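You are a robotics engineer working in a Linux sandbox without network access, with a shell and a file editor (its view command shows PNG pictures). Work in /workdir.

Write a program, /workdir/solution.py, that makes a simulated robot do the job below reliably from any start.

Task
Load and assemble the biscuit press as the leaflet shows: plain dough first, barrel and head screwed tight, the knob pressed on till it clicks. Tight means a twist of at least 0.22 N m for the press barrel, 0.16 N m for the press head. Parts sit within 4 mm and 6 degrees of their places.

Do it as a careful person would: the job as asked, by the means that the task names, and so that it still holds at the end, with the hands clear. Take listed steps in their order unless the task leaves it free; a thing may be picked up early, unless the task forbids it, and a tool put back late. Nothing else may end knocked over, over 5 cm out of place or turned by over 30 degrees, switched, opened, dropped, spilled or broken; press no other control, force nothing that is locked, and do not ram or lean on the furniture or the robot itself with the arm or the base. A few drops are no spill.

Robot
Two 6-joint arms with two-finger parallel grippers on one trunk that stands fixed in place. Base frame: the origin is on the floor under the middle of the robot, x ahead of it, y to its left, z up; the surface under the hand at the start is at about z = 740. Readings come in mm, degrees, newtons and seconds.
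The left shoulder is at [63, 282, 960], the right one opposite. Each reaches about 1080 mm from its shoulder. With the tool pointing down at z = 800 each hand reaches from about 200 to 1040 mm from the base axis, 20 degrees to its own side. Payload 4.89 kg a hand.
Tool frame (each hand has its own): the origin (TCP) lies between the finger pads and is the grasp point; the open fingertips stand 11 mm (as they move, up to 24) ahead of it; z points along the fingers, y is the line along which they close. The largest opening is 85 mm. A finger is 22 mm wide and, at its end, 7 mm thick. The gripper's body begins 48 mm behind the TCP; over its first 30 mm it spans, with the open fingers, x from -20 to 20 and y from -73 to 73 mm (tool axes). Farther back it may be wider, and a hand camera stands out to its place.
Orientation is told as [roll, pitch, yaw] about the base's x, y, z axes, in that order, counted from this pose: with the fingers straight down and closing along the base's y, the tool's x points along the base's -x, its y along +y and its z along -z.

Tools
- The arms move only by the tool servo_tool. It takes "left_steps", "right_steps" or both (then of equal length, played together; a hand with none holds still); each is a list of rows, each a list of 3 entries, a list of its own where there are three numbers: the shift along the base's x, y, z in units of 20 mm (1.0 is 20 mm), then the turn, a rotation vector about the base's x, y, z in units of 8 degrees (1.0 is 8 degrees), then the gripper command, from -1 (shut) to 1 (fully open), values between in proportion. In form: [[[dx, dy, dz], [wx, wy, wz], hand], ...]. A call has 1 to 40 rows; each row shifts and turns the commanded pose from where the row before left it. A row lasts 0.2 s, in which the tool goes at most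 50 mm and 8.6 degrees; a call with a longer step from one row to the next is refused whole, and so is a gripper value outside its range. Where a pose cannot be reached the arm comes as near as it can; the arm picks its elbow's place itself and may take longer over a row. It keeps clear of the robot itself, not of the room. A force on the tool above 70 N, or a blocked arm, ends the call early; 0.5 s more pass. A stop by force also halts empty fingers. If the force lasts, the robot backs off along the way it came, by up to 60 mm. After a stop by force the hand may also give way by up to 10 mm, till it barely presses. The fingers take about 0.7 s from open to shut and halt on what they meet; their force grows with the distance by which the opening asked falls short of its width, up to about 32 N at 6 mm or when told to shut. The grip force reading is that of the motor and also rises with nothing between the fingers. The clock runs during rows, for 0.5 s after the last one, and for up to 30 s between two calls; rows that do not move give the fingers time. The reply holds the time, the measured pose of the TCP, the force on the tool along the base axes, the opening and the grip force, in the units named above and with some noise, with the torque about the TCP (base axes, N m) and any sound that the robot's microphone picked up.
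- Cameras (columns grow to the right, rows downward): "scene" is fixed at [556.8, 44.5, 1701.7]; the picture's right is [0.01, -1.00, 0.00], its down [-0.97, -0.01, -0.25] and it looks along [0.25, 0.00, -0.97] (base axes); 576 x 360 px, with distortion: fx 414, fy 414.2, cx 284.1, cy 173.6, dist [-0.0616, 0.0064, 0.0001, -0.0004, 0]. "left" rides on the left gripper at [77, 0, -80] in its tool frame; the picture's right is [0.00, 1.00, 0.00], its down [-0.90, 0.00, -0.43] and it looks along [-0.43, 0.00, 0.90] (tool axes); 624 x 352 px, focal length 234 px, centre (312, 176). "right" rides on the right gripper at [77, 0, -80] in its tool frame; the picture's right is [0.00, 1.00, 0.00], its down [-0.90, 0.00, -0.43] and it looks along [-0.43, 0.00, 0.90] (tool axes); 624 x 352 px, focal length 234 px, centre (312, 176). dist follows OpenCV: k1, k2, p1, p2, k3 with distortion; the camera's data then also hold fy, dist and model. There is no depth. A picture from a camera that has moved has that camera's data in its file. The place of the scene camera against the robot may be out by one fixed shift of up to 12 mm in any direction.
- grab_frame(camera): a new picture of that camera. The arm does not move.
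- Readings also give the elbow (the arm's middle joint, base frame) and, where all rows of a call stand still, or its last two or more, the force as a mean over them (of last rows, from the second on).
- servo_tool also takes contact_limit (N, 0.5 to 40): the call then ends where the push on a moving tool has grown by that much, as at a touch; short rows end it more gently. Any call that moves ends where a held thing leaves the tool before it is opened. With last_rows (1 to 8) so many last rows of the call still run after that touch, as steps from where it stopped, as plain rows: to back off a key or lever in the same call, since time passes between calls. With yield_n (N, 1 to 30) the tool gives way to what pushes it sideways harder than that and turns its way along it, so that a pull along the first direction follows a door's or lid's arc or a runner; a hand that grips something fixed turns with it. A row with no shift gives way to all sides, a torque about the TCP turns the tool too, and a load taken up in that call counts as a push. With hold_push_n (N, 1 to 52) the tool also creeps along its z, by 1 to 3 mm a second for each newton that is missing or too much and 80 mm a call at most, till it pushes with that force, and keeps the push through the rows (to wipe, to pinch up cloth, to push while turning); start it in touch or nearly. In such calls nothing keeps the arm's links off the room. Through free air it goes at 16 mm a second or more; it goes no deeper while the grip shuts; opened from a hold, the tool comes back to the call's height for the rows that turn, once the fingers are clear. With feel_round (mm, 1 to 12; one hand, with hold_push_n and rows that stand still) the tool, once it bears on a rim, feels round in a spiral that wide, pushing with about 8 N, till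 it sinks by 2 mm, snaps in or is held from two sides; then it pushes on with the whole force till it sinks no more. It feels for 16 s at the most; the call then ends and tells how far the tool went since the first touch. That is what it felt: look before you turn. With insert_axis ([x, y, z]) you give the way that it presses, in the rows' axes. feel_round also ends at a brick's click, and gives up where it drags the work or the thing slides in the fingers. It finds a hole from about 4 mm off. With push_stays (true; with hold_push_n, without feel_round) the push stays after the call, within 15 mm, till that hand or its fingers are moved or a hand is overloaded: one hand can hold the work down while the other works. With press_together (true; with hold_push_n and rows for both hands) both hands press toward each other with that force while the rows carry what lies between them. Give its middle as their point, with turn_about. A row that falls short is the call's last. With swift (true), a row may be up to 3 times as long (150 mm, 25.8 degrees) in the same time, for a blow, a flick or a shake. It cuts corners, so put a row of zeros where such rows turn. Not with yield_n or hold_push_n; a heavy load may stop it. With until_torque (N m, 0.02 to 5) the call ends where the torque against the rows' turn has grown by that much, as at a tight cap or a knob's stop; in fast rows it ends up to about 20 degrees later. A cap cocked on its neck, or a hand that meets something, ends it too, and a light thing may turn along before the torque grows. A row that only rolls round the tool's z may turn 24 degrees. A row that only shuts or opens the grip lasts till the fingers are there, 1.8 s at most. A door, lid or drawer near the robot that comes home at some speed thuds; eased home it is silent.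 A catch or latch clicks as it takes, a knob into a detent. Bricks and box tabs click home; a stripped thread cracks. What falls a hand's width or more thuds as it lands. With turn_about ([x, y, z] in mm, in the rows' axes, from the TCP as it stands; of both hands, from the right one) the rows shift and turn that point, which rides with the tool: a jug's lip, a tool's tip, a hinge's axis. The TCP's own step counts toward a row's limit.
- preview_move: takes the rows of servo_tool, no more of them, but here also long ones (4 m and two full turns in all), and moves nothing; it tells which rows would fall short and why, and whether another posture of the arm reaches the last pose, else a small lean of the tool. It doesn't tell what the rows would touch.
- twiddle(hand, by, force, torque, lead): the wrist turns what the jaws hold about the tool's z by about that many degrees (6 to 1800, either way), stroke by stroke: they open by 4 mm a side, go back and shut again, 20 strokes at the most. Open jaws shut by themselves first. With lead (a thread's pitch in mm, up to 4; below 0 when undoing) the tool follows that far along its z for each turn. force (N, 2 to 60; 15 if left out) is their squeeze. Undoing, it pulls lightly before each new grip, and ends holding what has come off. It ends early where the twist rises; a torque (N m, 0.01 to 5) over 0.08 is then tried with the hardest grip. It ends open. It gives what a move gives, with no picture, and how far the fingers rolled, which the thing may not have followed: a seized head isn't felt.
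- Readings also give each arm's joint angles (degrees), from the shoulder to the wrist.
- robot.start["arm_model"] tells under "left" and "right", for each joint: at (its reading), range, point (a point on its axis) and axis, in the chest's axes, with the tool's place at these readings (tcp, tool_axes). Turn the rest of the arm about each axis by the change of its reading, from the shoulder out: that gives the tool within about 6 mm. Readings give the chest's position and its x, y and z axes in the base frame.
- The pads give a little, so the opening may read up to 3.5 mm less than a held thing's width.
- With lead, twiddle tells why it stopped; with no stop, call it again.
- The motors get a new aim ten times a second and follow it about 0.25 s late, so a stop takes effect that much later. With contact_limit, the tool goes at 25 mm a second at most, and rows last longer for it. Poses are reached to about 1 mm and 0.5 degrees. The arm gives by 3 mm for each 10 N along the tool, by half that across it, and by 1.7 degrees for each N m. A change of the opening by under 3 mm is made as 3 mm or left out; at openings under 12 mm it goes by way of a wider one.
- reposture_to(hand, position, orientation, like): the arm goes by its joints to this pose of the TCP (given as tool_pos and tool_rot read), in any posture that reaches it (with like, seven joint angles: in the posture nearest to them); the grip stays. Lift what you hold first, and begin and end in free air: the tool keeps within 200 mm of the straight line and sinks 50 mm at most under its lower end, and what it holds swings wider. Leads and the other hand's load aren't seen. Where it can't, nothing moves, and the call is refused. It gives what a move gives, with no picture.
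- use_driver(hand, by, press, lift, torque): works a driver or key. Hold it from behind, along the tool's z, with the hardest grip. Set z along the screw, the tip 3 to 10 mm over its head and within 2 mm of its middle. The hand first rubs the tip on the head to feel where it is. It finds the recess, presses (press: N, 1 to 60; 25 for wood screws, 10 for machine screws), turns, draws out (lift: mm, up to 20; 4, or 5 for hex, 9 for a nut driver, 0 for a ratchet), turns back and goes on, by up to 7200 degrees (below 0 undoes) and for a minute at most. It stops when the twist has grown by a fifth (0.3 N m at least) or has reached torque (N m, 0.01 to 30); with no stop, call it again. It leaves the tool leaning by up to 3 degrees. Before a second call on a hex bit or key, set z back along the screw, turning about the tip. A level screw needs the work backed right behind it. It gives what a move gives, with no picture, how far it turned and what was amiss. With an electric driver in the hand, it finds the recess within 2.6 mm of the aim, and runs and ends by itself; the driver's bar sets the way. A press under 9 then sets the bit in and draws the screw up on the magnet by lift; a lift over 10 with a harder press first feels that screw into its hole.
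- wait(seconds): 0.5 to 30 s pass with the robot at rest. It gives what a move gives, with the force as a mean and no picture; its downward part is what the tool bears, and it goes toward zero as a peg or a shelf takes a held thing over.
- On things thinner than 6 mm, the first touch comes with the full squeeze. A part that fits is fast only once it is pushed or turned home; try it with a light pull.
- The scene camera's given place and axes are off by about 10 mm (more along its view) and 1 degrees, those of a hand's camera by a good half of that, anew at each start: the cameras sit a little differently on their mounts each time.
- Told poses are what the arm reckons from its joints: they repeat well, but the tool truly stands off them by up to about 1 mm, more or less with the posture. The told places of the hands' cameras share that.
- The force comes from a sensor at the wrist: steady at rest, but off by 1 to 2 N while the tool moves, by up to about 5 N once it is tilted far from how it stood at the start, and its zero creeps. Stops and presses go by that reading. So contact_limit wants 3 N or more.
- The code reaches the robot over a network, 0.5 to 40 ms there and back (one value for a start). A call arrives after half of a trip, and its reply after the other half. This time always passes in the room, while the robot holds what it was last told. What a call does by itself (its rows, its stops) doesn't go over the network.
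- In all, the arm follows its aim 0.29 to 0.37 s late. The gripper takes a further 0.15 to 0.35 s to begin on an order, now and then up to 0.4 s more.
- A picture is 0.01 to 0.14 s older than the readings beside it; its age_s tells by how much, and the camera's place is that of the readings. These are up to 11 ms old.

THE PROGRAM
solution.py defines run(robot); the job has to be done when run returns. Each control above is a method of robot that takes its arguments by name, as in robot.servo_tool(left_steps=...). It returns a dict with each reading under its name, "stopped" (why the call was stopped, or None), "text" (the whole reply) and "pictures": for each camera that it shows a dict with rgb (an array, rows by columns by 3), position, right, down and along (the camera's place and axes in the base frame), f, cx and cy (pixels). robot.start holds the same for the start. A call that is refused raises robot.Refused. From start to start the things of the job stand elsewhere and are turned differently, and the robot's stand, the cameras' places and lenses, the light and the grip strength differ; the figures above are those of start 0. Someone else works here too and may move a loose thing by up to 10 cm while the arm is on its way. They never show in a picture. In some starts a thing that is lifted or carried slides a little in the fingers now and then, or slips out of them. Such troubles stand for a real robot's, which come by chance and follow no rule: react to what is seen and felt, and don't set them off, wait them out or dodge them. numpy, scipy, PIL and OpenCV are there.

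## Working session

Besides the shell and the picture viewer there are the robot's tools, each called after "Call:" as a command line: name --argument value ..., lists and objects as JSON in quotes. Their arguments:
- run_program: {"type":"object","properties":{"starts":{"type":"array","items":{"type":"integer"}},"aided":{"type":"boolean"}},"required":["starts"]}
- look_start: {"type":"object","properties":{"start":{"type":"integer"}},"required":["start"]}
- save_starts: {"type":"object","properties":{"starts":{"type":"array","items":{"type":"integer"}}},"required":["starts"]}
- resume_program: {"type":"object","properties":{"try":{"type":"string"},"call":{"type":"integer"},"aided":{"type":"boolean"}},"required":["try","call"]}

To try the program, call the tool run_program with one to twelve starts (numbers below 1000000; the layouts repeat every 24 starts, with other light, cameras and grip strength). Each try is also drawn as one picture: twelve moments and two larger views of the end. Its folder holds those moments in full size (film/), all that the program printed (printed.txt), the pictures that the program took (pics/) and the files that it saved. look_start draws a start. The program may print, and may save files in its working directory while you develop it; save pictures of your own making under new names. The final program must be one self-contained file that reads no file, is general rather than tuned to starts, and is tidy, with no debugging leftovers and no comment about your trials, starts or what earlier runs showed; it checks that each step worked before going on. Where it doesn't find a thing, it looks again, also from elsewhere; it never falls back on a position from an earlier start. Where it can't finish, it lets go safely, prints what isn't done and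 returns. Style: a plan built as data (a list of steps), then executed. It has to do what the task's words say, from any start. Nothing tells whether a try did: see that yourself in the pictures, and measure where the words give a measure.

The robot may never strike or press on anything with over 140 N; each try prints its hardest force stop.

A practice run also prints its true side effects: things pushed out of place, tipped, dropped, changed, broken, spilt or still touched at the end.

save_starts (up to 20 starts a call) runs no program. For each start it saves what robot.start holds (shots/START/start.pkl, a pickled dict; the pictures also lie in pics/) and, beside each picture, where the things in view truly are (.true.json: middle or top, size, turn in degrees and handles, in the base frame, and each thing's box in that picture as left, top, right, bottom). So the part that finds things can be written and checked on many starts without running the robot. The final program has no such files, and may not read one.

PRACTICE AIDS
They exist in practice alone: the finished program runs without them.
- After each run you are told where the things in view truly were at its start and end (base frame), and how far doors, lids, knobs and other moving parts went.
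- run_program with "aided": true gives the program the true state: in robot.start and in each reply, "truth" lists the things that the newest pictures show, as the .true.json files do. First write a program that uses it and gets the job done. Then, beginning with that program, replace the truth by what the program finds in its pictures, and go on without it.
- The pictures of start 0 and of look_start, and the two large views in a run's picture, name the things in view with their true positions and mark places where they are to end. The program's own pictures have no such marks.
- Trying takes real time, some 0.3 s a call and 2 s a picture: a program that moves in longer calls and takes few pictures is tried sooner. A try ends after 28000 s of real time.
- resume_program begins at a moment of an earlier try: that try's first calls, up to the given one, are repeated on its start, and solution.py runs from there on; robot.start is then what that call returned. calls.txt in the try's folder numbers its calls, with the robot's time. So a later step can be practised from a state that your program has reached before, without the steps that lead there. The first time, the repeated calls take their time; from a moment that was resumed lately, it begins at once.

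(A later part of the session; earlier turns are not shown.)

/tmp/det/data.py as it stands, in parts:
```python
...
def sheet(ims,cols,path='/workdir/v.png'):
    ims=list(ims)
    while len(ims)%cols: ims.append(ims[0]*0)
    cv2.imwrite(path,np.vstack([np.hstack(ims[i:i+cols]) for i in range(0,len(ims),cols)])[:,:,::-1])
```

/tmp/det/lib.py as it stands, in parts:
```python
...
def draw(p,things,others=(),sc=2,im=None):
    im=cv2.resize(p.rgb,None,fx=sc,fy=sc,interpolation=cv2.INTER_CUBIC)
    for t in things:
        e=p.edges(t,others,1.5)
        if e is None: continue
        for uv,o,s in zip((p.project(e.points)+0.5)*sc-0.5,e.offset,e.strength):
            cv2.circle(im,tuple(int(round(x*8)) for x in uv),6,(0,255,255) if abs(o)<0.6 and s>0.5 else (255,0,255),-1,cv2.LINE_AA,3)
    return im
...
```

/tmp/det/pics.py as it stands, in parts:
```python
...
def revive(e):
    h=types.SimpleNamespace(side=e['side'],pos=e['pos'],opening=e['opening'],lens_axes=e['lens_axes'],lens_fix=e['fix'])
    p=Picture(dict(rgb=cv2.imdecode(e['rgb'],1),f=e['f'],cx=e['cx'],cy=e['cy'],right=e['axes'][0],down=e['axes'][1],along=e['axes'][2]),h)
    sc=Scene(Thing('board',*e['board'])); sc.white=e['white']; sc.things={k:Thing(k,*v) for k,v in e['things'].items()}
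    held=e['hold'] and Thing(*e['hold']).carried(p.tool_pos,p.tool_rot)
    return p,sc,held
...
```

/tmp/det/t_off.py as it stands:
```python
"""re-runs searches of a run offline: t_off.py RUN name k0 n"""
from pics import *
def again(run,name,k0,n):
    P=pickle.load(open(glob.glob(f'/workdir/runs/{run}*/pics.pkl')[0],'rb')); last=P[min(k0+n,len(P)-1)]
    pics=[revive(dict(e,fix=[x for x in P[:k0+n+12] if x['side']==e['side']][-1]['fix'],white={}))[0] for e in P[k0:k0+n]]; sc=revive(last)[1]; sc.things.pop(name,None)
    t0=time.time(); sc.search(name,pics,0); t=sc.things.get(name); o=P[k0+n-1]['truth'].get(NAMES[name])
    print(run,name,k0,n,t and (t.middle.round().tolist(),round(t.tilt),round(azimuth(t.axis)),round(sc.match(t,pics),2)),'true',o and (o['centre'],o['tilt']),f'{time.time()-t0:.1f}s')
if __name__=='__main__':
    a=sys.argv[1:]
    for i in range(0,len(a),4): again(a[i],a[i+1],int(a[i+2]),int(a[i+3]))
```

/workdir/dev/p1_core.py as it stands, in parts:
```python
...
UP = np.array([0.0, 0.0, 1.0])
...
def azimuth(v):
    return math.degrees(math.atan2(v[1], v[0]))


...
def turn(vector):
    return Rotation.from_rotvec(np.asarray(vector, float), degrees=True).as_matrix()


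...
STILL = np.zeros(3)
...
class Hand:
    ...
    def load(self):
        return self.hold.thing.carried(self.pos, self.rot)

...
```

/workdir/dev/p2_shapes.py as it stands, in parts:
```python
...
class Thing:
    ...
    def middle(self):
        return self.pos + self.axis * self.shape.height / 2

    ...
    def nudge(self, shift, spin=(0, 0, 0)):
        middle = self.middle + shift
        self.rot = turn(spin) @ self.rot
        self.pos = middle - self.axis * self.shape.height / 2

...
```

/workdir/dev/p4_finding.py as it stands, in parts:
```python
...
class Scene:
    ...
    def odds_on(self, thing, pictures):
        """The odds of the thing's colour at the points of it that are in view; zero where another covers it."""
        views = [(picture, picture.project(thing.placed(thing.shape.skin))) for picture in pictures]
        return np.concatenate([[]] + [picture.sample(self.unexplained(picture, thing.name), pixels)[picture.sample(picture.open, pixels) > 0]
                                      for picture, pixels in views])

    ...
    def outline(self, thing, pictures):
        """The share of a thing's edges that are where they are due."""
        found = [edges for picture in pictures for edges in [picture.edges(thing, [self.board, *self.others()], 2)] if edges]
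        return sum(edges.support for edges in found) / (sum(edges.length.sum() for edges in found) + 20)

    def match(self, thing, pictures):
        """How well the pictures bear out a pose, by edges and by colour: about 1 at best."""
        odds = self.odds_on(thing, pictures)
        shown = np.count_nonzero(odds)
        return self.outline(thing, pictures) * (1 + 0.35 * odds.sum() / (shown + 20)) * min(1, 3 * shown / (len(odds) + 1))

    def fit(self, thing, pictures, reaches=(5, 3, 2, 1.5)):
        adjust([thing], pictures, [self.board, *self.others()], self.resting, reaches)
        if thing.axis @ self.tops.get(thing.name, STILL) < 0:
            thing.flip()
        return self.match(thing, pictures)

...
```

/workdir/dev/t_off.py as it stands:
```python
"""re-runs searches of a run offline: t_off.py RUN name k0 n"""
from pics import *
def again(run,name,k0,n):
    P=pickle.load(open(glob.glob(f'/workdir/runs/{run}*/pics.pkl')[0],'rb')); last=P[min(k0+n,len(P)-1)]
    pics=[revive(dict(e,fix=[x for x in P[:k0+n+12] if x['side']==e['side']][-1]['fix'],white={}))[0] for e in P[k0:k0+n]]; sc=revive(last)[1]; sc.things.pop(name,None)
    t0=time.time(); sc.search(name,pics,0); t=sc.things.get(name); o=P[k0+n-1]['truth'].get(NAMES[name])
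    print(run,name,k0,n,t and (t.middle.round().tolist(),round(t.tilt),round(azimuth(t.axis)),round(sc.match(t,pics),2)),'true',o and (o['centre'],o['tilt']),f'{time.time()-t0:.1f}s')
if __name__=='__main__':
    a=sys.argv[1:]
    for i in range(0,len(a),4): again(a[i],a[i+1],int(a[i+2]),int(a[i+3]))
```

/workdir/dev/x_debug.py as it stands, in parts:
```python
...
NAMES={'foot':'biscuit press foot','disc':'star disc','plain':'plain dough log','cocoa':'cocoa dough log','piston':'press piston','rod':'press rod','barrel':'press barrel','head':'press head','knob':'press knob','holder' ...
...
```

```bash
cd /workdir/dev; cat p1_core.py
```

```text
"""Loads and assembles the biscuit press with two arms.

The parts are found in the hand cameras' pictures by colour and outline. A part that lies, leans
or is far away is first stood up at a handy place. Every part is then put in from above. Lengths
are in mm, angles in degrees, forces in N, all in the base frame unless a name says otherwise.
"""
import math
from contextlib import contextmanager
from dataclasses import dataclass, field
from functools import lru_cache
from itertools import product
from typing import Callable

import cv2
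import numpy as np
from scipy.spatial.transform import Rotation


class Trouble(Exception):
    """A step did not work out; it may be tried again."""


# ---------------------------------------------------------------------------------- geometry

UP = np.array([0.0, 0.0, 1.0])
FINGERS_DOWN = np.diag([-1.0, 1.0, -1.0])


def unit(v):
    v = np.asarray(v, float)
    return v / np.maximum(np.linalg.norm(v, axis=-1, keepdims=True), 1e-9)


def norm(v):
    return np.linalg.norm(v, axis=-1)


def at_height(p, z):
    return np.array([p[0], p[1], z], float)


def heading(angle):
    return np.array([math.cos(math.radians(angle)), math.sin(math.radians(angle)), 0.0])


def azimuth(v):
    return math.degrees(math.atan2(v[1], v[0]))


def angle_between(a, b):
    return math.degrees(math.acos(np.clip(unit(a) @ unit(b), -1, 1)))


def turn(vector):
    return Rotation.from_rotvec(np.asarray(vector, float), degrees=True).as_matrix()


def turn_vector(matrix):
    return Rotation.from_matrix(matrix).as_rotvec(degrees=True)


def swing(a, b):
    """The shortest turn that takes direction a to direction b, as a rotation vector."""
    axis = np.cross(a, b)
    if norm(axis) < 1e-9:
        axis = np.cross(a, [1.0, 0.0, 0.0] if abs(a[0]) < 0.9 else [0.0, 1.0, 0.0])
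    return unit(axis) * angle_between(a, b)


def upright(yaw, lean=0.0):
    """Tool axes for fingers down; a lean tips them toward the yaw, with the camera below."""
    return turn(np.multiply.outer(yaw, UP)) @ turn(np.multiply.outer(lean, [0, -1, 0])) @ FINGERS_DOWN


def yaw_and_tilt(rot):
    tilt = swing(-UP, rot[:, 2])
    return azimuth(-(turn(-tilt) @ rot)[:, 0]), tilt


# ------------------------------------------------------------------------------- the hardware

FULL_OPENING = 85.0
LENS_PLACE = np.array([77.0, 0.0, -80.0])
LENS_SPREAD = np.array([5.0, 5.0, 5.0, 0.6, 0.6, 0.6])  # how far a camera may sit off its told place
LINK_RADIUS = 50.0
GIVE = 0.3  # mm that the arm gives along the tool for each newton
SNUGNESS = (4.85, 4.85, 4.0, 3.1, 2.3)  # how much narrower than a log of dough the jaws are set, try by try
STILL = np.zeros(3)


def tip_length(opening):
    """How far the fingertips stand ahead of the TCP; they swing forward as they close."""
    return math.sqrt(57.5 ** 2 - (opening / 2 - 5.5) ** 2) - 33.0


def hand_blocks(opening):
    """The gripper with its camera as boxes in the tool frame: (low corner, high corner)."""
    tip, half = tip_length(opening), opening / 2
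    knuckle = 58 + 15 * opening / FULL_OPENING
    side = [((-11, half, tip - 14), (11, half + 8, tip)),
            ((-11, half, tip - 30), (11, half + 15, tip - 14)),
            ((-14, half, tip - 56), (14, half + 26, tip - 30)),
            ((-20, 0, -80), (20, knuckle, tip - 62))]
    other = [((lo[0], -hi[1], lo[2]), (hi[0], -lo[1], hi[2])) for lo, hi in side]
    body = [((-38, -42, -145), (38, 42, -78)),
            ((-64, -20, -145), (-38, 20, -98)),
            ((38, -8, -125), (70, 8, -88)),
            ((62, -18, -112), (104, 18, -70))]
    return np.array(side + other + body, float)


@lru_cache
def hand_points(opening):
    """Points spread over the boxes of the gripper."""
    points = []
    for lo, hi in hand_blocks(opening):
        pitch = 7.5 if hi[2] > -30 else 16
        grid = np.stack(np.meshgrid(*[np.linspace(a, b, max(2, math.ceil((b - a) / pitch) + 1))
                                      for a, b in zip(lo, hi)]), -1).reshape(-1, 3)
        points.append(grid[((grid == lo) | (grid == hi)).any(1)])
    return np.vstack(points)


class Kinematics:
    """Closed-form joint angles of one arm in its elbow-up posture; the left is the mirrored right."""

    def __init__(self, start, side):
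        model = start["arm_model"][side]
        point, axis = np.array(model["point"]), np.array(model["axis"])
        self.mirror = np.array([1.0, -1.0 if side == "left" else 1.0, 1.0])
        self.base = point[0] + start["chest position"]
        self.upper = norm(np.cross(point[3] - point[1], axis[1]))
        self.fore = norm(np.cross(point[4] - point[3], axis[1]))
        self.offset = abs((point[6] - point[0]) @ axis[1])
        self.wrist = abs((point[6] - point[4]) @ axis[5])
        self.tool = abs((model["tcp"] - point[5]) @ axis[6])
        limits = np.array(model["range"])[[0, 1, 3, 4, 5, 6]]
        self.low, self.high = limits[:, 0] + 4, limits[:, 1] - 4
        self.low[[0, 2, 4]] = -30, 16, 12  # neither swung outward, stretched, nor wrist in line

    def solve(self, pos, rot):
        """Joint angles and points along the forearm and wrist, for any stack of poses."""
        rot = rot * self.mirror * self.mirror[:, None]
        x, z = rot[..., 0], rot[..., 2]
        centre = (pos - self.base) * self.mirror - self.tool * z
        reach = np.maximum(norm(centre[..., :2]), self.offset)
        pan = np.arctan2(centre[..., 1], centre[..., 0]) - np.arcsin(self.offset / reach)
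        out = np.stack([np.cos(pan), np.sin(pan), 0 * pan], -1)
        inward = np.cross(UP, out)
        link = unit(np.cross(z, inward))
        wrist = centre - self.wrist * link - self.offset * inward
        bend = np.arccos(np.clip(((wrist ** 2).sum(-1) - self.upper ** 2 - self.fore ** 2)
                                 / (2 * self.upper * self.fore), -1, 1))
        lift = (np.arctan2((wrist * out).sum(-1), wrist[..., 2])
                - np.arctan2(self.fore * np.sin(bend), self.upper + self.fore * np.cos(bend)))
        slope = np.arctan2(-link[..., 2], (link * out).sum(-1))
        roll = np.arctan2(-(x * np.cross(z, link)).sum(-1), -(x * link).sum(-1))
        flex = np.arccos(np.clip((z * inward).sum(-1), -1, 1))
        joints = np.degrees(np.stack([pan, lift, bend, lift + bend - slope, flex, roll], -1))
        elbow = self.upper * (np.sin(lift)[..., None] * out + np.cos(lift)[..., None] * UP)
        knee = wrist + self.offset * inward
        links = np.stack([(elbow + 3 * wrist) / 4, wrist - 35 * inward, wrist + 50 * inward,
                          knee - 38 * link, knee + 40 * link, centre - 35 * z, centre + 60 * z], -2)
        return joints, links * self.mirror + self.base

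    def slack(self, pos, rot):
        """Degrees left to the nearest joint limit; below zero the pose is out of reach."""
        joints = self.solve(np.asarray(pos, float), rot)[0]
        return np.minimum(joints - self.low, self.high - joints).min(-1)

    def slack_over(self, spots, z):
        """The same with the fingers down, at a height over each of these spots."""
        return self.slack(spots[:, None] * [1, 1, 0] + z * UP, upright(np.array([-90, 0, 90]))).max(1)


class Hand:
    """One arm with its gripper and camera; turns poses into rows."""

    def __init__(self, robot, side):
        self.robot, self.side = robot, side
        self.sign = 1 if side == "left" else -1
        self.kin = Kinematics(robot.start, side)
        self.sounds = []
        self.take(robot.start)
        camera = robot.start["pictures"][side]
        self.lens_axes = np.array([camera["right"], camera["down"], camera["along"]]) @ self.rot
        self.lens_fix = np.zeros(6)  # shift and turn of the true camera against the told one
        self.lens_trust = np.diag(1 / LENS_SPREAD)
        self.asked = min(self.opening, FULL_OPENING)
        self.hold = None
        self.losses = {}  # where it has lost things

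    def take(self, reply):
        get = lambda name: np.array(reply[f"{self.side}_{name}"], float)
        self.pos, self.force, self.torque = get("tool_pos"), get("contact_force"), get("torque")
        self.rot = Rotation.from_euler("xyz", get("tool_rot"), degrees=True).as_matrix() @ FINGERS_DOWN
        self.opening = float(get("gripper_width"))
        self.stopped = reply.get("stopped") or ""
        self.sounds += [line[6:].strip() for line in reply["text"].splitlines() if line.startswith("heard:")]

    @property
    def tips(self):
        return self.pos + self.rot[:, 2] * tip_length(self.opening)

    @property
    def load(self):
        return self.hold.thing.carried(self.pos, self.rot)

    def distance(self, points):
        """Distance from points to this gripper and its wrist."""
        blocks, local = hand_blocks(self.opening), ((points - self.pos) @ self.rot)[..., None, :]
        to_blocks = norm(np.maximum(np.maximum(blocks[:, 0] - local, local - blocks[:, 1]), 0)).min(-1)
        to_links = norm(points[..., None, :] - self.kin.solve(self.pos, self.rot)[1]).min(-1) - LINK_RADIUS
        return np.minimum(to_blocks, to_links)

    def look(self):
        self.rest(1)
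        return Picture(self.robot.grab_frame(camera=self.side)["pictures"][self.side], self)

    def play(self, steps, **options):
        """Runs (shift, turn) steps as rows; tells whether they all ran."""
        grip = float(np.clip(self.asked / FULL_OPENING * 2 - 1, -1, 1))
        rows = [[(np.asarray(shift) / 20).tolist(), (np.asarray(spin) / 8).tolist(), grip] for shift, spin in steps]
        for first in range(0, len(rows), 40):
            self.take(self.robot.servo_tool(**{self.side + "_steps": rows[first:first + 40]}, **options))
            if self.stopped:
                return False
        return True

    def rest(self, rows=3):
        self.play([(STILL, STILL)] * rows)

    def grip(self, opening):
        self.asked = min(opening, FULL_OPENING)
        self.rest(1)
        if self.stopped:
            self.rest(4)

    def preset(self, opening):
        """Sets the empty jaws a little under an opening; where they stop depends on where they come from."""
        for tries, run_up in enumerate((14, 9, 19, 11, 16, 7, 13, 21, 8, 18, 10, 15)):
            self.grip(opening + run_up)
            self.grip(opening - 0.2 * (tries // 3))
            self.rest()
            if opening - 0.8 < self.opening <= opening:
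                return

    def slip_over(self, goal, width):
        """Slides the jaws down over a soft thing, set narrower than it is; closing them on it could crush it."""
        over, rot = at_height(goal, self.pos[2]), self.rot
        for snug in SNUGNESS:
            self.preset(width - snug)
            self.settle(over, rot)
            self.rest()
            idle = self.force[2]
            for _ in range(30):
                self.play([(max(goal[2] - self.pos[2], -2) * UP, STILL)] + [(STILL, STILL)] * 2)
                if self.pos[2] < goal[2] + 1:
                    return
                if self.force[2] - idle > 4.2:
                    break
            self.grip(width + 8)
            self.go(over, rot)
        raise Trouble("the fingers do not slide over the dough")

    def shift(self, by, stride=10.0, **options):
        count = max(1, math.ceil(norm(by) / stride))
        return self.play([(by / count, STILL)] * count, **options)

    def roll(self, by, stride=22.0, **options):
        """Turns about the tool's own axis, counterclockwise as seen from behind the hand."""
        count = max(1, math.ceil(abs(by) / stride))
        return self.play([(STILL, -self.rot[:, 2] * by / count)] * count, **options)

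    def room_to_roll(self, direction):
        angles = np.arange(5.0, 360.0, 5.0)
        slack = self.kin.slack(self.pos, turn(np.outer(angles, -direction * self.rot[:, 2])) @ self.rot)
        return angles[np.argmax(slack < 2)] - 5

    def route(self, start, goal, stride=25.0):
        """Poses along a straight line, turning the way round that the wrist allows, or None."""
        (pos0, rot0), (pos1, rot1) = start, goal
        (yaw0, tilt0), (yaw1, tilt1) = yaw_and_tilt(rot0), yaw_and_tilt(rot1)
        short = (yaw1 - yaw0 + 180) % 360 - 180
        for spin in (short, short - math.copysign(360, short)):
            count = max(1, math.ceil(max(norm(pos1 - pos0) / stride, (abs(spin) + norm(tilt1 - tilt0)) / 8.3)))
            share = np.arange(count + 1)[:, None] / count
            pos = pos0 + share * (pos1 - pos0)
            rot = turn(tilt0 + share * (tilt1 - tilt0)) @ upright(yaw0 + share[:, 0] * spin)
            joints = self.kin.solve(pos, rot)[0]
            inside = (joints > self.kin.low - 4) & (joints < self.kin.high + 3)
            if inside[1:].all() and np.abs(np.diff(joints, axis=0)).max() < 45:
                return pos, rot
        return None

    def go(self, pos, rot, stride=25.0):
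        """Moves straight through free air."""
        for _ in range(12):
            path = self.route((self.pos, self.rot), (pos, rot), stride)
            if path is None:
                raise Trouble(f"the {self.side} hand cannot reach {np.round(pos)}")
            turns = turn_vector(path[1][1:] @ path[1][:-1].transpose(0, 2, 1))
            if self.play(zip(np.diff(path[0], axis=0), turns)):
                if norm(pos - self.pos) < 2.5 and norm(turn_vector(rot @ self.rot.T)) < 2:
                    return
            elif "left the tool" not in self.stopped:
                raise Trouble(f"the {self.side} hand met something on its way")
            self.check_hold()
        raise Trouble(f"the {self.side} hand does not get to {np.round(pos)}")

    def check_hold(self):
        """The jaws close when a rigid part leaves them."""
        if self.hold and not self.hold.part.soft and abs(self.opening - self.hold.width) > 4:
            self.lose_hold()

    def lose_hold(self):
        load, self.hold = self.load, None
        self.losses[load.name] = load.pos
        raise Trouble(f"the {load.name} is not between the fingers")

    def settle(self, pos, rot, within=0.3):
        """Nudges the tool until it reads the pose; the joints stick by about half a millimetre."""
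        self.go(pos, rot, stride=10)
        for _ in range(8):
            miss, askew = pos - self.pos, turn_vector(rot @ self.rot.T)
            if norm(miss[:2]) < within and abs(miss[2]) < 0.7 and norm(askew) < 0.6:
                break
            self.play([(0.6 * miss, 0.4 * askew)])

    def feel(self, by, limit=4.0, stride=2.0):
        """Shifts until the tool bears on something; returns how much of the way is left."""
        way, goal, idle = unit(by), self.pos + by, self.force
        left = norm(by)
        for _ in range(12):
            if self.shift(way * left, stride, contact_limit=limit):
                break
            self.check_hold()
            lost_touch = "left the tool" in self.stopped
            self.rest()
            before, left = left, (goal - self.pos) @ way
            if left < 0.5 or (idle - self.force) @ way > 0.6 * limit or (before - left < 0.7 and not lost_touch):
                break
        return (goal - self.pos) @ way

    def reach_for(self, name, pos, rot):
        """Feels its way to where it is to grip a thing."""
        if self.feel(pos - self.pos, limit=5, stride=4) > 2.5:
            raise Trouble(f"the fingers met something at the {name}")
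        self.settle(pos, rot)
```

```bash
cd /workdir/dev; python t_off.py 089_start245 rod 144 10 089_start248 rod 178 10 089_start240 rod 114 10; cat pics.py; cat x_debug.py
```

```text
089_start245 rod 144 10 ([653.0, 21.0, 755.0], 90, -92, np.float64(0.5)) true ([726.0, 173.0, 757.0], 90) 11.2s
089_start248 rod 178 10 ([695.0, 153.0, 754.0], 90, -93, np.float64(0.46)) true ([766.0, 202.0, 757.0], 90) 9.1s
089_start240 rod 114 10 ([643.0, 44.0, 754.0], 91, -94, np.float64(0.39)) true ([775.0, 161.0, 757.0], 90) 8.1s
"""pics.py RUN k[:name] ... -> v.png with the believed edges drawn (name: crop around that thing)"""
from lib import *
import pickle
def load_run(run):
    return pickle.load(open(glob.glob(f'/workdir/runs/{run}*/pics.pkl')[0],'rb'))
def revive(e):
    h=types.SimpleNamespace(side=e['side'],pos=e['pos'],opening=e['opening'],lens_axes=e['lens_axes'],lens_fix=e['fix'])
    p=Picture(dict(rgb=cv2.imdecode(e['rgb'],1),f=e['f'],cx=e['cx'],cy=e['cy'],right=e['axes'][0],down=e['axes'][1],along=e['axes'][2]),h)
    sc=Scene(Thing('board',*e['board'])); sc.white=e['white']; sc.things={k:Thing(k,*v) for k,v in e['things'].items()}
    held=e['hold'] and Thing(*e['hold']).carried(p.tool_pos,p.tool_rot)
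    return p,sc,held
if __name__=='__main__':
    ims=[]; args=sys.argv[1:]
    for a in args:
        if '_' in a: P=load_run(a); continue
        k,*n=a.split(':'); p,sc,held=revive(P[int(k)]); T=sc.others()+([held] if held else [])
        if n:
            t=[t for t in T if t.name==n[0]][0]; im=crop(p,draw(p,T,T,2),t,int(n[1]) if len(n)>1 else 78,2); im=cv2.resize(im,(312,312))
        else: im=cv2.resize(draw(p,T,T,2),(624,352),interpolation=cv2.INTER_AREA)
        im=np.ascontiguousarray(im); cv2.putText(im,k,(4,14),0,0.5,(255,255,0)); ims.append(im)
    sheet(ims,4 if n else 2)


# ================================================================== DEBUG HARNESS (not in the final file)
import pickle, time, traceback
NAMES={'foot':'biscuit press foot','disc':'star disc','plain':'plain dough log','cocoa':'cocoa dough log','piston':'press piston','rod':'press rod','barrel':'press barrel','head':'press head','knob':'press knob','holder':'beech holder'}
D=dict(T={},t=0,n=0,pics=[],crew=None,last={})
LOG=open('log.txt','w')
def log(*a):
    LOG.write(f"[{D['n']} t{D['t']:.0f}] "+' '.join(str(np.round(x,2).tolist()) if isinstance(x,(np.ndarray,float)) else str(x) for x in a)+'\n'); LOG.flush()
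class Spy:
    def __init__(s,r): s.r=r; s.start=r.start; s.Refused=r.Refused; s.see(r.start)
    def see(s,rep):
        t=rep.get('truth') or []
        if isinstance(t,dict): t=t.get('things',t)
        D['last']={o['name']:o for o in t}
        for o in t:
            old=D['T'].get(o['name']); c=D['crew']
            held=[NAMES[h.hold.thing.name] for h in c.hands if h.hold] if c else []
            if old and o['name'] not in held and norm(np.subtract(old['centre'],o['centre']))>4 and 'door' not in o['name']: log('  truth moved',o['name'],old['centre'],o['centre'],o.get('tilt'))
            D['T'][o['name']]=o
    def servo_tool(s,**k):
        rep=s.r.servo_tool(**k); D['n']+=1; D['t']=rep['time_s']; side='left' if 'left_steps' in k else 'right'
        ex=[l for l in rep['text'].splitlines() if l.startswith('heard')]
        rows=k[side+'_steps']; opts={a:b for a,b in k.items() if 'steps' not in a}
        if rep.get('stopped') or ex or opts or D.get('verbose'): log('   ',side[0],len(rows),np.sum([r[0] for r in rows],0)*20,opts,rep[side+'_tool_pos'],'F',rep[side+'_contact_force'],'T',rep[side+'_torque'][2],'w',rep[side+'_gripper_width'],rep[side+'_grasp_force'],(rep.get('stopped') or '')[8:75],ex)
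        return rep
    def grab_frame(s,**k):
        rep=s.r.grab_frame(**k); D['n']+=1; s.see(rep); return rep
def err(t):
    o=D['T'].get(NAMES[t.name])
    return '?' if not o else f"err {np.round(t.middle-o['centre'],1).tolist()} tilt {t.tilt:.1f}/{o['tilt']}"
def wrap(owner,name,after=None,before=None):
    f=owner[name] if isinstance(owner,dict) else getattr(owner,name)
    def g(*a,**k):
        b=before(*a,**k) if before else None
        r=f(*a,**k)
        if after: after(r,b,*a,**k)
        return r
    if isinstance(owner,dict): owner[name]=g
    else: setattr(owner,name,g)
def keep(p,b,hand):
    c=D['crew']; p.k=len(D['pics'])
    D['pics'].append(dict(n=D['n'],side=hand.side,rgb=cv2.imencode('.png',np.ascontiguousarray(p.rgb))[1],f=p.focal,cx=p.centre[0]+.5,cy=p.centre[1]+.5,axes=p.told_axes,pos=hand.pos,opening=hand.opening,lens_axes=hand.lens_axes,fix=hand.lens_fix,truth=dict(D['T']),
      things={k:(t.pos.copy(),t.rot.copy()) for k,t in c.scene.things.items()} if c.scene else {},board=(c.scene.board.pos,c.scene.board.rot) if c.scene else None,white=dict(c.scene.white) if c.scene else None,fitted=list(c.fitted),site=c.site,tops=dict(c.scene.tops) if c.scene else None,hold=hand.hold and (hand.hold.thing.name,hand.hold.thing.pos.copy(),hand.hold.thing.rot.copy())))
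wrap(Hand,'look',keep)
wrap(Hand,'take',lambda r,b,h,rep:setattr(h,'squeeze',float(rep[h.side+'_grasp_force'])))
wrap(Crew,'__init__',lambda r,b,c,robot:D.update(crew=c))
def searched(r,b,sc,name,pics,least):
    t=sc.things.get(name); o=D['T'].get(NAMES[name])
    if len(pics)>4 and t and o and norm((t.middle-o['centre'])[:2])<2.5 and abs(t.tilt-o['tilt'])<5: return
    log('search',name,[p.k for p in pics][:1],len(pics),'MISSING' if t is None else f'{np.round(t.middle).tolist()} {err(t)} m={sc.match(t,pics):.2f}',f'{time.process_time()-b:.1f}s')
wrap(Scene,'search',searched,lambda *a:time.process_time())
wrap(Crew,'pick',lambda r,b,c,h:log('picked w',h.hand.opening,'in hand',h.thing.pos,h.thing.axis))
wrap(Crew,'grasp',None,lambda c,h:log('pick',h.thing.name,h.hand.side,h.pos,'yaw',round(yaw_and_tilt(h.rot)[0]),'slant',round(norm(yaw_and_tilt(h.rot)[1])),'lean',h.lean,'open',h.opening,'cost',h.cost))
def sol(r,b,c,hand,p):
    r=hand.hold.thing; h=b; o=D['last'].get(NAMES[h.name]); w=h.carried(p.tool_pos,p.tool_rot)
    log('  load',h.name,'pic',p.k,'seen-exp',r.middle-h.middle,swing(h.axis,r.axis),'true-exp',None if not o else (o['centre']-w.middle)@p.tool_rot,o and o['tilt'],'col',round(c.scene.colour_share(w,p),2),'sq',hand.squeeze)
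wrap(Crew,'follow_load',sol,lambda c,h,p:h.hold.thing.copy())
wrap(globals(),'bring_back',lambda r,b,c:log('brought back',b,c.known('foot').pos,c.site),lambda c:c.known('foot').pos.copy())
wrap(globals(),'run_down',lambda r,b,h,l:log('run down from',b,r,h.pos[2]),lambda h,l:h.load.pos[2]-D['crew'].seat(h.hold.thing.name)[2])
wrap(Crew,'set_down',lambda r,b,c,h,*a,**k:log('set down',b,c.scene.things[b].pos,c.scene.things[b].tilt),lambda c,h,*a,**k:h.hold.thing.name)
G=globals()
wrap(G,'sight_press',lambda r,b,c,p:log('  press pic',p.k,p.hand.side[0],c.scene.things['foot'].pos[:2],'shift',(c.scene.things['foot'].pos-b)[:2],err(c.scene.things['foot'])),lambda c,p:c.scene.things['foot'].pos.copy())
wrap(G,'touch_top',lambda r,b,c,h,n,*a:log('touch',n,float(r)))
wrap(G,'steadying_pose',lambda r,b,*a,**k:log('steady',r[0].side,r[1],round(azimuth(r[2][:,2])),round(angle_between(r[2][:,2],-UP)),r[0].kin.solve(r[1],r[2])[0].round()))
wrap(G,'twist',lambda *a:D.update(verbose=False),lambda *a:D.update(verbose=True))
wrap(G,'carry_out',lambda r,b,c,s:(log('== end',s.words,r,f'cpu {time.process_time()-b:.0f}s',*[h.lens_fix for h in c.hands if s.part=='foot']),D.update(verbose=False)),lambda c,s:(D.update(verbose=s.part=='knob' and False),time.process_time())[1])
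wrap(G,'free_hands',None,lambda c:log('!! TROUBLE',traceback.format_exc().strip().splitlines()[-1] if 'Trouble:' in traceback.format_exc()[-200:] else traceback.format_exc()[-900:]))
wrap(Scene,'gone',lambda r,b,sc,t,ps:r and log('gone?',t.name,[p.k for p in ps]))
def tint(r,b,sc,p,pts,c):
    rgb=p.sample(p.rgb,p.project(pts)).mean(0)/sc.white[p.hand.side]; t=-np.diff(rgb)/rgb.sum(); log('tint pic',p.k,c,r,rgb,float(norm(t)),round(azimuth(t)))
wrap(Scene,'tinted',tint)
wrap(Hand,'slip_over',lambda r,b,h,*a:log('wedge',r,h.asked,h.opening,h.squeeze))
wrap(Crew,'shove',None,lambda c,t:log('shove',t.name))
wrap(Crew,'tip_up',lambda r,b,c,t:log('tipped',t.name,r))
wrap(Hand,'preset',lambda r,b,h,*a:log('preset',h.asked,h.opening))
wrap(Crew,'survey',None,lambda c:log('survey'))
_run=run
def run(robot):
    if 'arm_model' in robot.start: pickle.dump({**robot.start,'pictures':{k:{**p,'rgb':None} for k,p in robot.start['pictures'].items()}},open('start.pkl','wb'))
    try: _run(Spy(robot))
    except Exception: log(traceback.format_exc()); print(traceback.format_exc()[-600:])
    finally: pickle.dump(D['pics'],open('pics.pkl','wb'))
```

```bash
cd /workdir/dev; cat p3_vision.py; grep -n "rod" p2_shapes.py
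```

```text
# -------------------------------------------------------------------------------------- seeing

class Picture:
    """One picture of a hand's camera, which follows later corrections of that camera's place."""

    def __init__(self, data, hand):
        self.hand, self.rgb = hand, data["rgb"]
        self.focal, self.centre = data["f"], np.array([data["cx"], data["cy"]]) - 0.5
        self.told_axes = np.array([data["right"], data["down"], data["along"]], float)
        self.tool_pos, self.tool_rot = hand.pos.copy(), self.told_axes.T @ hand.lens_axes
        self.told_eye = self.tool_pos + self.tool_rot @ LENS_PLACE
        red, green, blue = np.moveaxis(cv2.GaussianBlur(self.rgb.astype(np.float32), (0, 0), 0.6), -1, 0)
        self.tones = np.dstack([(red + green + blue) / 3, red - green, 0.7 * (blue - green)])
        self.open = np.ones(self.rgb.shape[:2], np.uint8)  # not covered by the hand's own fingers
        for low, high in hand_blocks(hand.opening)[:8]:
            corners = np.array([[x, y, z] for x in (low[0], high[0]) for y in (low[1], high[1])
                                for z in (max(low[2], -62), high[2])])
            hull = cv2.convexHull(self.project(corners @ self.tool_rot.T + self.tool_pos).astype(np.int32))
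            cv2.fillConvexPoly(self.open, hull, 0)
        self.open = cv2.erode(self.open, np.ones((5, 5), np.uint8), borderValue=0)
        self.odds, self.soft_grain = {}, None

    @property
    def eye(self):
        return self.told_eye + self.hand.lens_fix[:3] @ self.told_axes

    @property
    def axes(self):
        return self.told_axes @ turn(self.hand.lens_fix[3:] @ self.told_axes).T

    def project(self, points):
        local = (points - self.eye) @ self.axes.T
        return self.centre + self.focal * local[..., :2] / np.maximum(local[..., 2:], 1.0)

    def silhouette(self, thing, grow=0):
        mask = np.zeros(self.open.shape, np.uint8)
        rings = np.round(8 * self.project(thing.placed(thing.shape.rings))).astype(np.int32)
        for band in np.concatenate([rings, np.roll(rings, 1, 0)], 1):
            cv2.fillConvexPoly(mask, cv2.convexHull(band), 1, shift=3)
        brush = np.ones((2 * abs(grow) + 1,) * 2, np.uint8)
        return (cv2.dilate if grow > 0 else cv2.erode)(mask, brush) > 0

    def on_plane(self, pixels, z):
        ray = np.concatenate([(pixels - self.centre) / self.focal, np.ones(pixels.shape[:-1] + (1,))], -1) @ self.axes
        return self.eye + ray * (z - self.eye[2]) / np.minimum(ray[..., 2:], -0.05)

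    @staticmethod
    def sample(image, pixels):
        flat = pixels.reshape(len(pixels), -1, 2).astype(np.float32)
        return cv2.remap(image, flat, None, cv2.INTER_LINEAR).reshape(pixels.shape[:-1] + image.shape[2:])

    def edges(self, thing, others, reach):
        """Finds the thing's visible edges in the picture, at most reach pixels from where they are due."""
        shape, eye, axes = thing.shape, self.eye, self.axes
        facing = (shape.sides * ((eye - thing.pos) @ thing.rot - shape.points)[:, None]).sum(-1) > 0
        shown = (facing[:, 0] != facing[:, 1]) | (facing[:, 0] & shape.crease)
        points, spans = thing.placed(shape.points[shown]), shape.spans[shown] @ thing.rot.T
        keep = self.sample(self.open, self.project(points)) > 0
        for other in [thing] + [o for o in others if o.name != thing.name]:
            keep[keep] = ~other.hides(points[keep], eye, -0.6 if other is thing else 0.5)
        if keep.sum() < 6:
            return None
        points, spans = points[keep], spans[keep]
        pixels, local = self.project(points), (points - eye) @ axes.T
        slope = (axes[:2] - (local[:, :2] / local[:, 2:])[..., None] * axes[2]) * (self.focal / local[:, 2, None, None])
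        run = (slope @ spans[..., None])[..., 0]
        along = unit(run)
        across = along[:, ::-1] * [1, -1]
        steps = np.arange(-reach - 1, reach + 1.01, 0.5)
        grid = (pixels[:, None, None] + steps[:, None, None] * across[:, None, None]
                + np.array([-1.0, 0.0, 1.0])[:, None] * along[:, None, None])
        tones = self.sample(self.tones, grid)
        change = norm((tones[:, 2:] - tones[:, :-2]).mean(2))
        skew = norm(tones[:, 2:-2, 2] - tones[:, 2:-2, 0]) / 2
        middle = change[:, 1:-1]
        clear = np.maximum(middle ** 2 - 2.5 * skew ** 2, 0) / (middle ** 2 + 5.0 ** 2)
        clear *= (middle >= change[:, :-2]) & (middle >= change[:, 2:])
        best, rows = (np.sqrt(middle * clear) * np.exp(-0.9 * (steps[2:-2] / reach) ** 2)).argmax(1), np.arange(len(points))
        before, top, after = (change[rows, best + k] for k in range(3))
        offset = steps[best + 2] + np.clip(0.25 * (after - before) / np.maximum(2 * top - before - after, 1e-3), -0.5, 0.5)
        strength = clear[rows, best]
        return Edges(points, (across[:, None] @ slope)[:, 0], across, offset, norm(run), strength)

    @staticmethod
    def grain(tones):
        """The direction of the edge at each pixel, as a doubled angle so that both its senses count alike."""
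        dx, dy = cv2.Sobel(tones, -1, 1, 0), cv2.Sobel(tones, -1, 0, 1)
        return np.dstack([(dx ** 2 - dy ** 2).sum(-1), (2 * dx * dy).sum(-1)]) / ((dx ** 2 + dy ** 2).sum(-1) + 40.0 ** 2)[..., None]

    def sweep(self, thing, moves):
        """For each of many small moves of a thing, the length of its edges that the picture bears out."""
        edges = self.edges(thing, [], 1)
        if edges is None:
            return np.zeros(len(moves))
        if self.soft_grain is None:
            self.soft_grain = cv2.GaussianBlur(self.grain(self.tones), (0, 0), 1.2) * self.open[..., None]
        x, y = edges.across[::3].T
        due = np.c_[x * x - y * y, 2 * x * y] * edges.length[::3, None] / (edges.length[::3].sum() + 10)
        return (self.sample(self.soft_grain, self.project(edges.points[::3] + moves[:, None])) * due).sum((1, 2))


@dataclass
class Edges:
    points: np.ndarray  # on the thing
    pull: np.ndarray  # pixels across the edge for each millimetre that a point moves
    across: np.ndarray  # the direction across the edge in the picture
    offset: np.ndarray  # pixels from where the edge is due to where it was found
    length: np.ndarray
    strength: np.ndarray

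    def jacobian(self, pivot):
        return np.hstack([self.pull, np.radians(np.cross(self.points - pivot, self.pull))])

    @property
    def support(self):
        """How many pixels of edge are where they are due."""
        return (self.length * self.strength * np.exp(-0.5 * (self.offset / 0.8) ** 2)).sum()


def adjust(things, pictures, others, rule, reaches=(5, 3, 2, 1.5), hands=()):
    """Fits the things' poses, and the given hands' cameras, to the edges in the pictures.

    rule(thing) gives what else is known of a pose: rows and right-hand sides, in standard deviations.
    """
    slots = {id(item): slice(6 * k, 6 * k + 6) for k, item in enumerate([*things, *hands])}
    size = 6 * len(slots)

    def spread(rows, item):
        wide = np.zeros((len(rows), size))
        wide[:, slots[id(item)]] = rows
        return wide

    lenses = {hand: hand.lens_fix for hand in hands}
    for reach in reaches:
        rows, offsets, weights = [np.zeros((0, size))], [[]], [[]]
        for picture in pictures:
            for thing in things:
                edges = picture.edges(thing, others, reach)
                if edges is None:
                    continue
                rows.append(spread(edges.jacobian(thing.middle), thing))
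                if picture.hand in hands:
                    frame = np.kron(np.eye(2), picture.told_axes.T)
                    rows[-1] -= spread(edges.jacobian(picture.eye) @ frame, picture.hand)
                offsets.append(edges.offset)
                weights.append(edges.strength * np.minimum(edges.length, 5) / 2)
        rows, offsets, weights = np.vstack(rows), np.concatenate(offsets), np.concatenate(weights)
        known = [(spread(a, thing), b) for thing in things for a, b in [rule(thing)]]
        known += [(spread(hand.lens_trust, hand), hand.lens_trust @ (lenses[hand] - hand.lens_fix)) for hand in hands]
        a, b = np.vstack([a for a, _ in known]), np.concatenate([b for _, b in known])
        step = np.zeros(size)
        for scale in np.geomspace(reach, max(0.35, reach / 5), 5):
            weighted = rows.T * weights / (1 + ((offsets - rows @ step) / scale) ** 2) ** 2
            doubt = np.linalg.inv(weighted @ rows + a.T @ a + 0.01 * np.eye(size))
            step = doubt @ (weighted @ offsets + a.T @ b)
        for thing in things:
            thing.nudge(*step[slots[id(thing)]].reshape(2, 3))
        for hand in hands:
            hand.lens_fix = hand.lens_fix + step[slots[id(hand)]]
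    for hand in hands:  # neighbouring edge points err alike, so trust the result less than it claims
        hand.lens_trust = np.linalg.cholesky(np.linalg.inv(doubt[slots[id(hand)], slots[id(hand)]])).T / 3


def standing_at(z):
    """The rule for a thing that stands upright at a known height."""
    return lambda thing: (np.eye(6)[2:5] * 30, 30 * np.r_[z - thing.pos[2], swing(thing.axis, UP)[:2]])


def only_shifted(thing):
    """The rule for a thing that can only have moved sideways."""
    return np.eye(6)[2:] * 30, np.zeros(4)
88:    "rod": Shape("steel", [(0, 0), (3, 0), (5, 3), (5, 107.5), (3.5, 110), (0, 110)]),
```

```bash
cd /workdir/dev; cat > t_rod.py <<'EOF'
"""match of the true lying rod, and what each source proposes"""
from pics import *
def again(run,k0,n,show=False):
    name='rod'
    P=pickle.load(open(glob.glob(f'/workdir/runs/{run}*/pics.pkl')[0],'rb')); last=P[min(k0+n,len(P)-1)]
    pics=[revive(dict(e,fix=[x for x in P[:k0+n+12] if x['side']==e['side']][-1]['fix'],white={}))[0] for e in P[k0:k0+n]]; sc=revive(last)[1]; sc.things.pop(name,None)
    o=P[k0+n-1]['truth'].get(NAMES[name]); print(run,o)
    best=None
    for yaw in range(0,360,10):
        t=Thing(name,STILL,turn(yaw*UP)@turn([0,90,0])); t.nudge(np.array(o['centre'])-t.middle); m=sc.fit(t,pics)
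        if best is None or m>best[0]: best=(m,t)
    m,t=best; print('true fit',round(m,2),t.middle.round(),round(azimuth(t.axis)),'outline',round(sc.outline(t,pics),2),'odds',sc.odds_on(t,pics).mean().round(2), [round(sc.match(t,[p]),2) for p in pics])
    for src in (sc.by_colour,sc.by_outline):
        for x in src(name,pics):
            m=sc.fit(x,pics); print('  ',src.__name__,x.middle.round(),round(x.tilt),round(azimuth(x.axis)),round(m,2),'outline',round(sc.outline(x,pics),2),'odds',sc.odds_on(x,pics).mean().round(2))
    if show:
        sheet([cv2.resize(draw(p,[t],[t],2),(624,352),interpolation=cv2.INTER_AREA) for p in pics[:4]],2)
a=sys.argv[1:]
for i in range(0,len(a),3): again(a[i],int(a[i+1]),int(a[i+2]),True)
EOF
python t_rod.py 089_start248 178 10 089_start240 114 10 089_start245 144 10
```

```text
089_start248 {'name': 'press rod', 'centre': [766.0, 202.0, 757.0], 'size': [10.0, 10.0, 110.0], 'yaw': -133.0, 'tilt': 90, 'foot_top_z': [751.0, 763.0]}
true fit 0.82 [766. 202. 756.] 137 outline 0.5 odds 1.9 [np.float64(0.86), np.float64(0.79), np.float64(0.88), np.float64(0.54), np.float64(0.86), np.float64(0.54), np.float64(0.0), np.float64(0.51), np.float64(0.5), np.float64(0.0)]
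   by_colour [692.  66. 757.] 90 87 0.41 outline 0.33 odds 0.63
   by_colour [686.   4. 745.] 90 -93 0.4 outline 0.31 odds 0.79
   by_colour [688.  18. 753.] 90 -92 0.37 outline 0.29 odds 0.73
   by_colour [687.  24. 745.] 90 87 0.37 outline 0.29 odds 0.79
   by_colour [687.  19. 754.] 90 -95 0.34 outline 0.28 odds 0.68
   by_outline [695. 162. 745.] 90 89 0.18 outline 0.14 odds 0.66
   by_outline [695. 153. 754.] 90 -93 0.46 outline 0.37 odds 0.64
   by_outline [923. 224. 787.] 90 -93 0.24 outline 0.31 odds -0.61
   by_outline [685. -30. 745.] 90 87 0.42 outline 0.33 odds 0.76
   by_outline [923. 224. 787.] 90 87 0.24 outline 0.3 odds -0.61
   by_outline [685. -14. 745.] 90 -93 0.42 outline 0.33 odds 0.76
   by_outline [689.  56. 745.] 90 87 0.34 outline 0.27 odds 0.78
   by_outline [688.  48. 745.] 90 -93 0.36 outline 0.28 odds 0.78
089_start240 {'name': 'press rod', 'centre': [775.0, 161.0, 757.0], 'size': [10.0, 10.0, 110.0], 'yaw': -144.0, 'tilt': 90, 'foot_top_z': [750.0, 764.0]}
true fit 0.86 [775. 161. 757.] 125 outline 0.52 odds 1.86 [np.float64(0.72), np.float64(0.69), np.float64(0.91), np.float64(0.81), np.float64(0.87), np.float64(0.48), np.float64(0.0), np.float64(0.55), np.float64(0.57), np.float64(0.78)]
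   by_colour [643.  44. 754.] 91 -94 0.39 outline 0.3 odds 0.92
   by_colour [642.  43. 745.] 90 -92 0.39 outline 0.29 odds 0.99
   by_colour [642.  66. 745.] 90 88 0.38 outline 0.28 odds 0.98
   by_colour [642.  67. 745.] 90 -92 0.38 outline 0.28 odds 0.99
   by_colour [642.  91. 755.] 90 94 0.22 outline 0.17 odds 0.91
   by_outline [648. 217. 745.] 90 -91 0.23 outline 0.18 odds 0.78
   by_outline [648. 217. 745.] 90 89 0.23 outline 0.18 odds 0.77
   by_outline [646. 155. 745.] 90 89 0.19 outline 0.15 odds 0.89
   by_outline [837. 232. 787.] 90 -92 0.25 outline 0.32 odds -0.66
   by_outline [647. 145. 745.] 90 -92 0.16 outline 0.12 odds 0.76
   by_outline [838. 251. 787.] 90 87 0.23 outline 0.29 odds -0.65
   by_outline [642.  58. 745.] 90 88 0.39 outline 0.29 odds 0.98
   by_outline [642.  58. 745.] 90 -92 0.38 outline 0.28 odds 0.99
089_start245 {'name': 'press rod', 'centre': [726.0, 173.0, 757.0], 'size': [10.0, 10.0, 110.0], 'yaw': -120.0, 'tilt': 90, 'foot_top_z': [750.0, 764.0]}
true fit 1.01 [727. 172. 757.] -31 outline 0.59 odds 2.13 [np.float64(1.13), np.float64(0.88), np.float64(0.86), np.float64(0.63), np.float64(1.08), np.float64(0.79), np.float64(0.0), np.float64(0.78), np.float64(0.13), np.float64(0.0)]
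   by_colour [654. 106. 754.] 90 -90 0.35 outline 0.28 odds 0.77
   by_colour [651.  28. 745.] 90 89 0.26 outline 0.2 odds 0.74
   by_colour [652.  78. 745.] 90 -92 0.44 outline 0.34 odds 0.81
   by_colour [652.  75. 745.] 90 88 0.44 outline 0.35 odds 0.81
   by_colour [650.  29. 745.] 90 -92 0.46 outline 0.36 odds 0.77
   by_outline [653.  85. 745.] 90 -92 0.44 outline 0.34 odds 0.81
   by_outline [653.  84. 745.] 90 88 0.44 outline 0.34 odds 0.81
   by_outline [843. 120. 787.] 90 88 0.27 outline 0.35 odds -0.67
   by_outline [882. 119. 787.] 90 -92 0.23 outline 0.29 odds -0.6
   by_outline [608. -17. 745.] 90 90 0.55 outline 0.52 odds 0.14
   by_outline [608. -17. 745.] 90 -90 0.55 outline 0.52 odds 0.14
   by_outline [883. 144. 787.] 90 88 0.19 outline 0.24 odds -0.58
   by_outline [842. 146. 787.] 90 75 0.12 outline 0.16 odds -0.57
```

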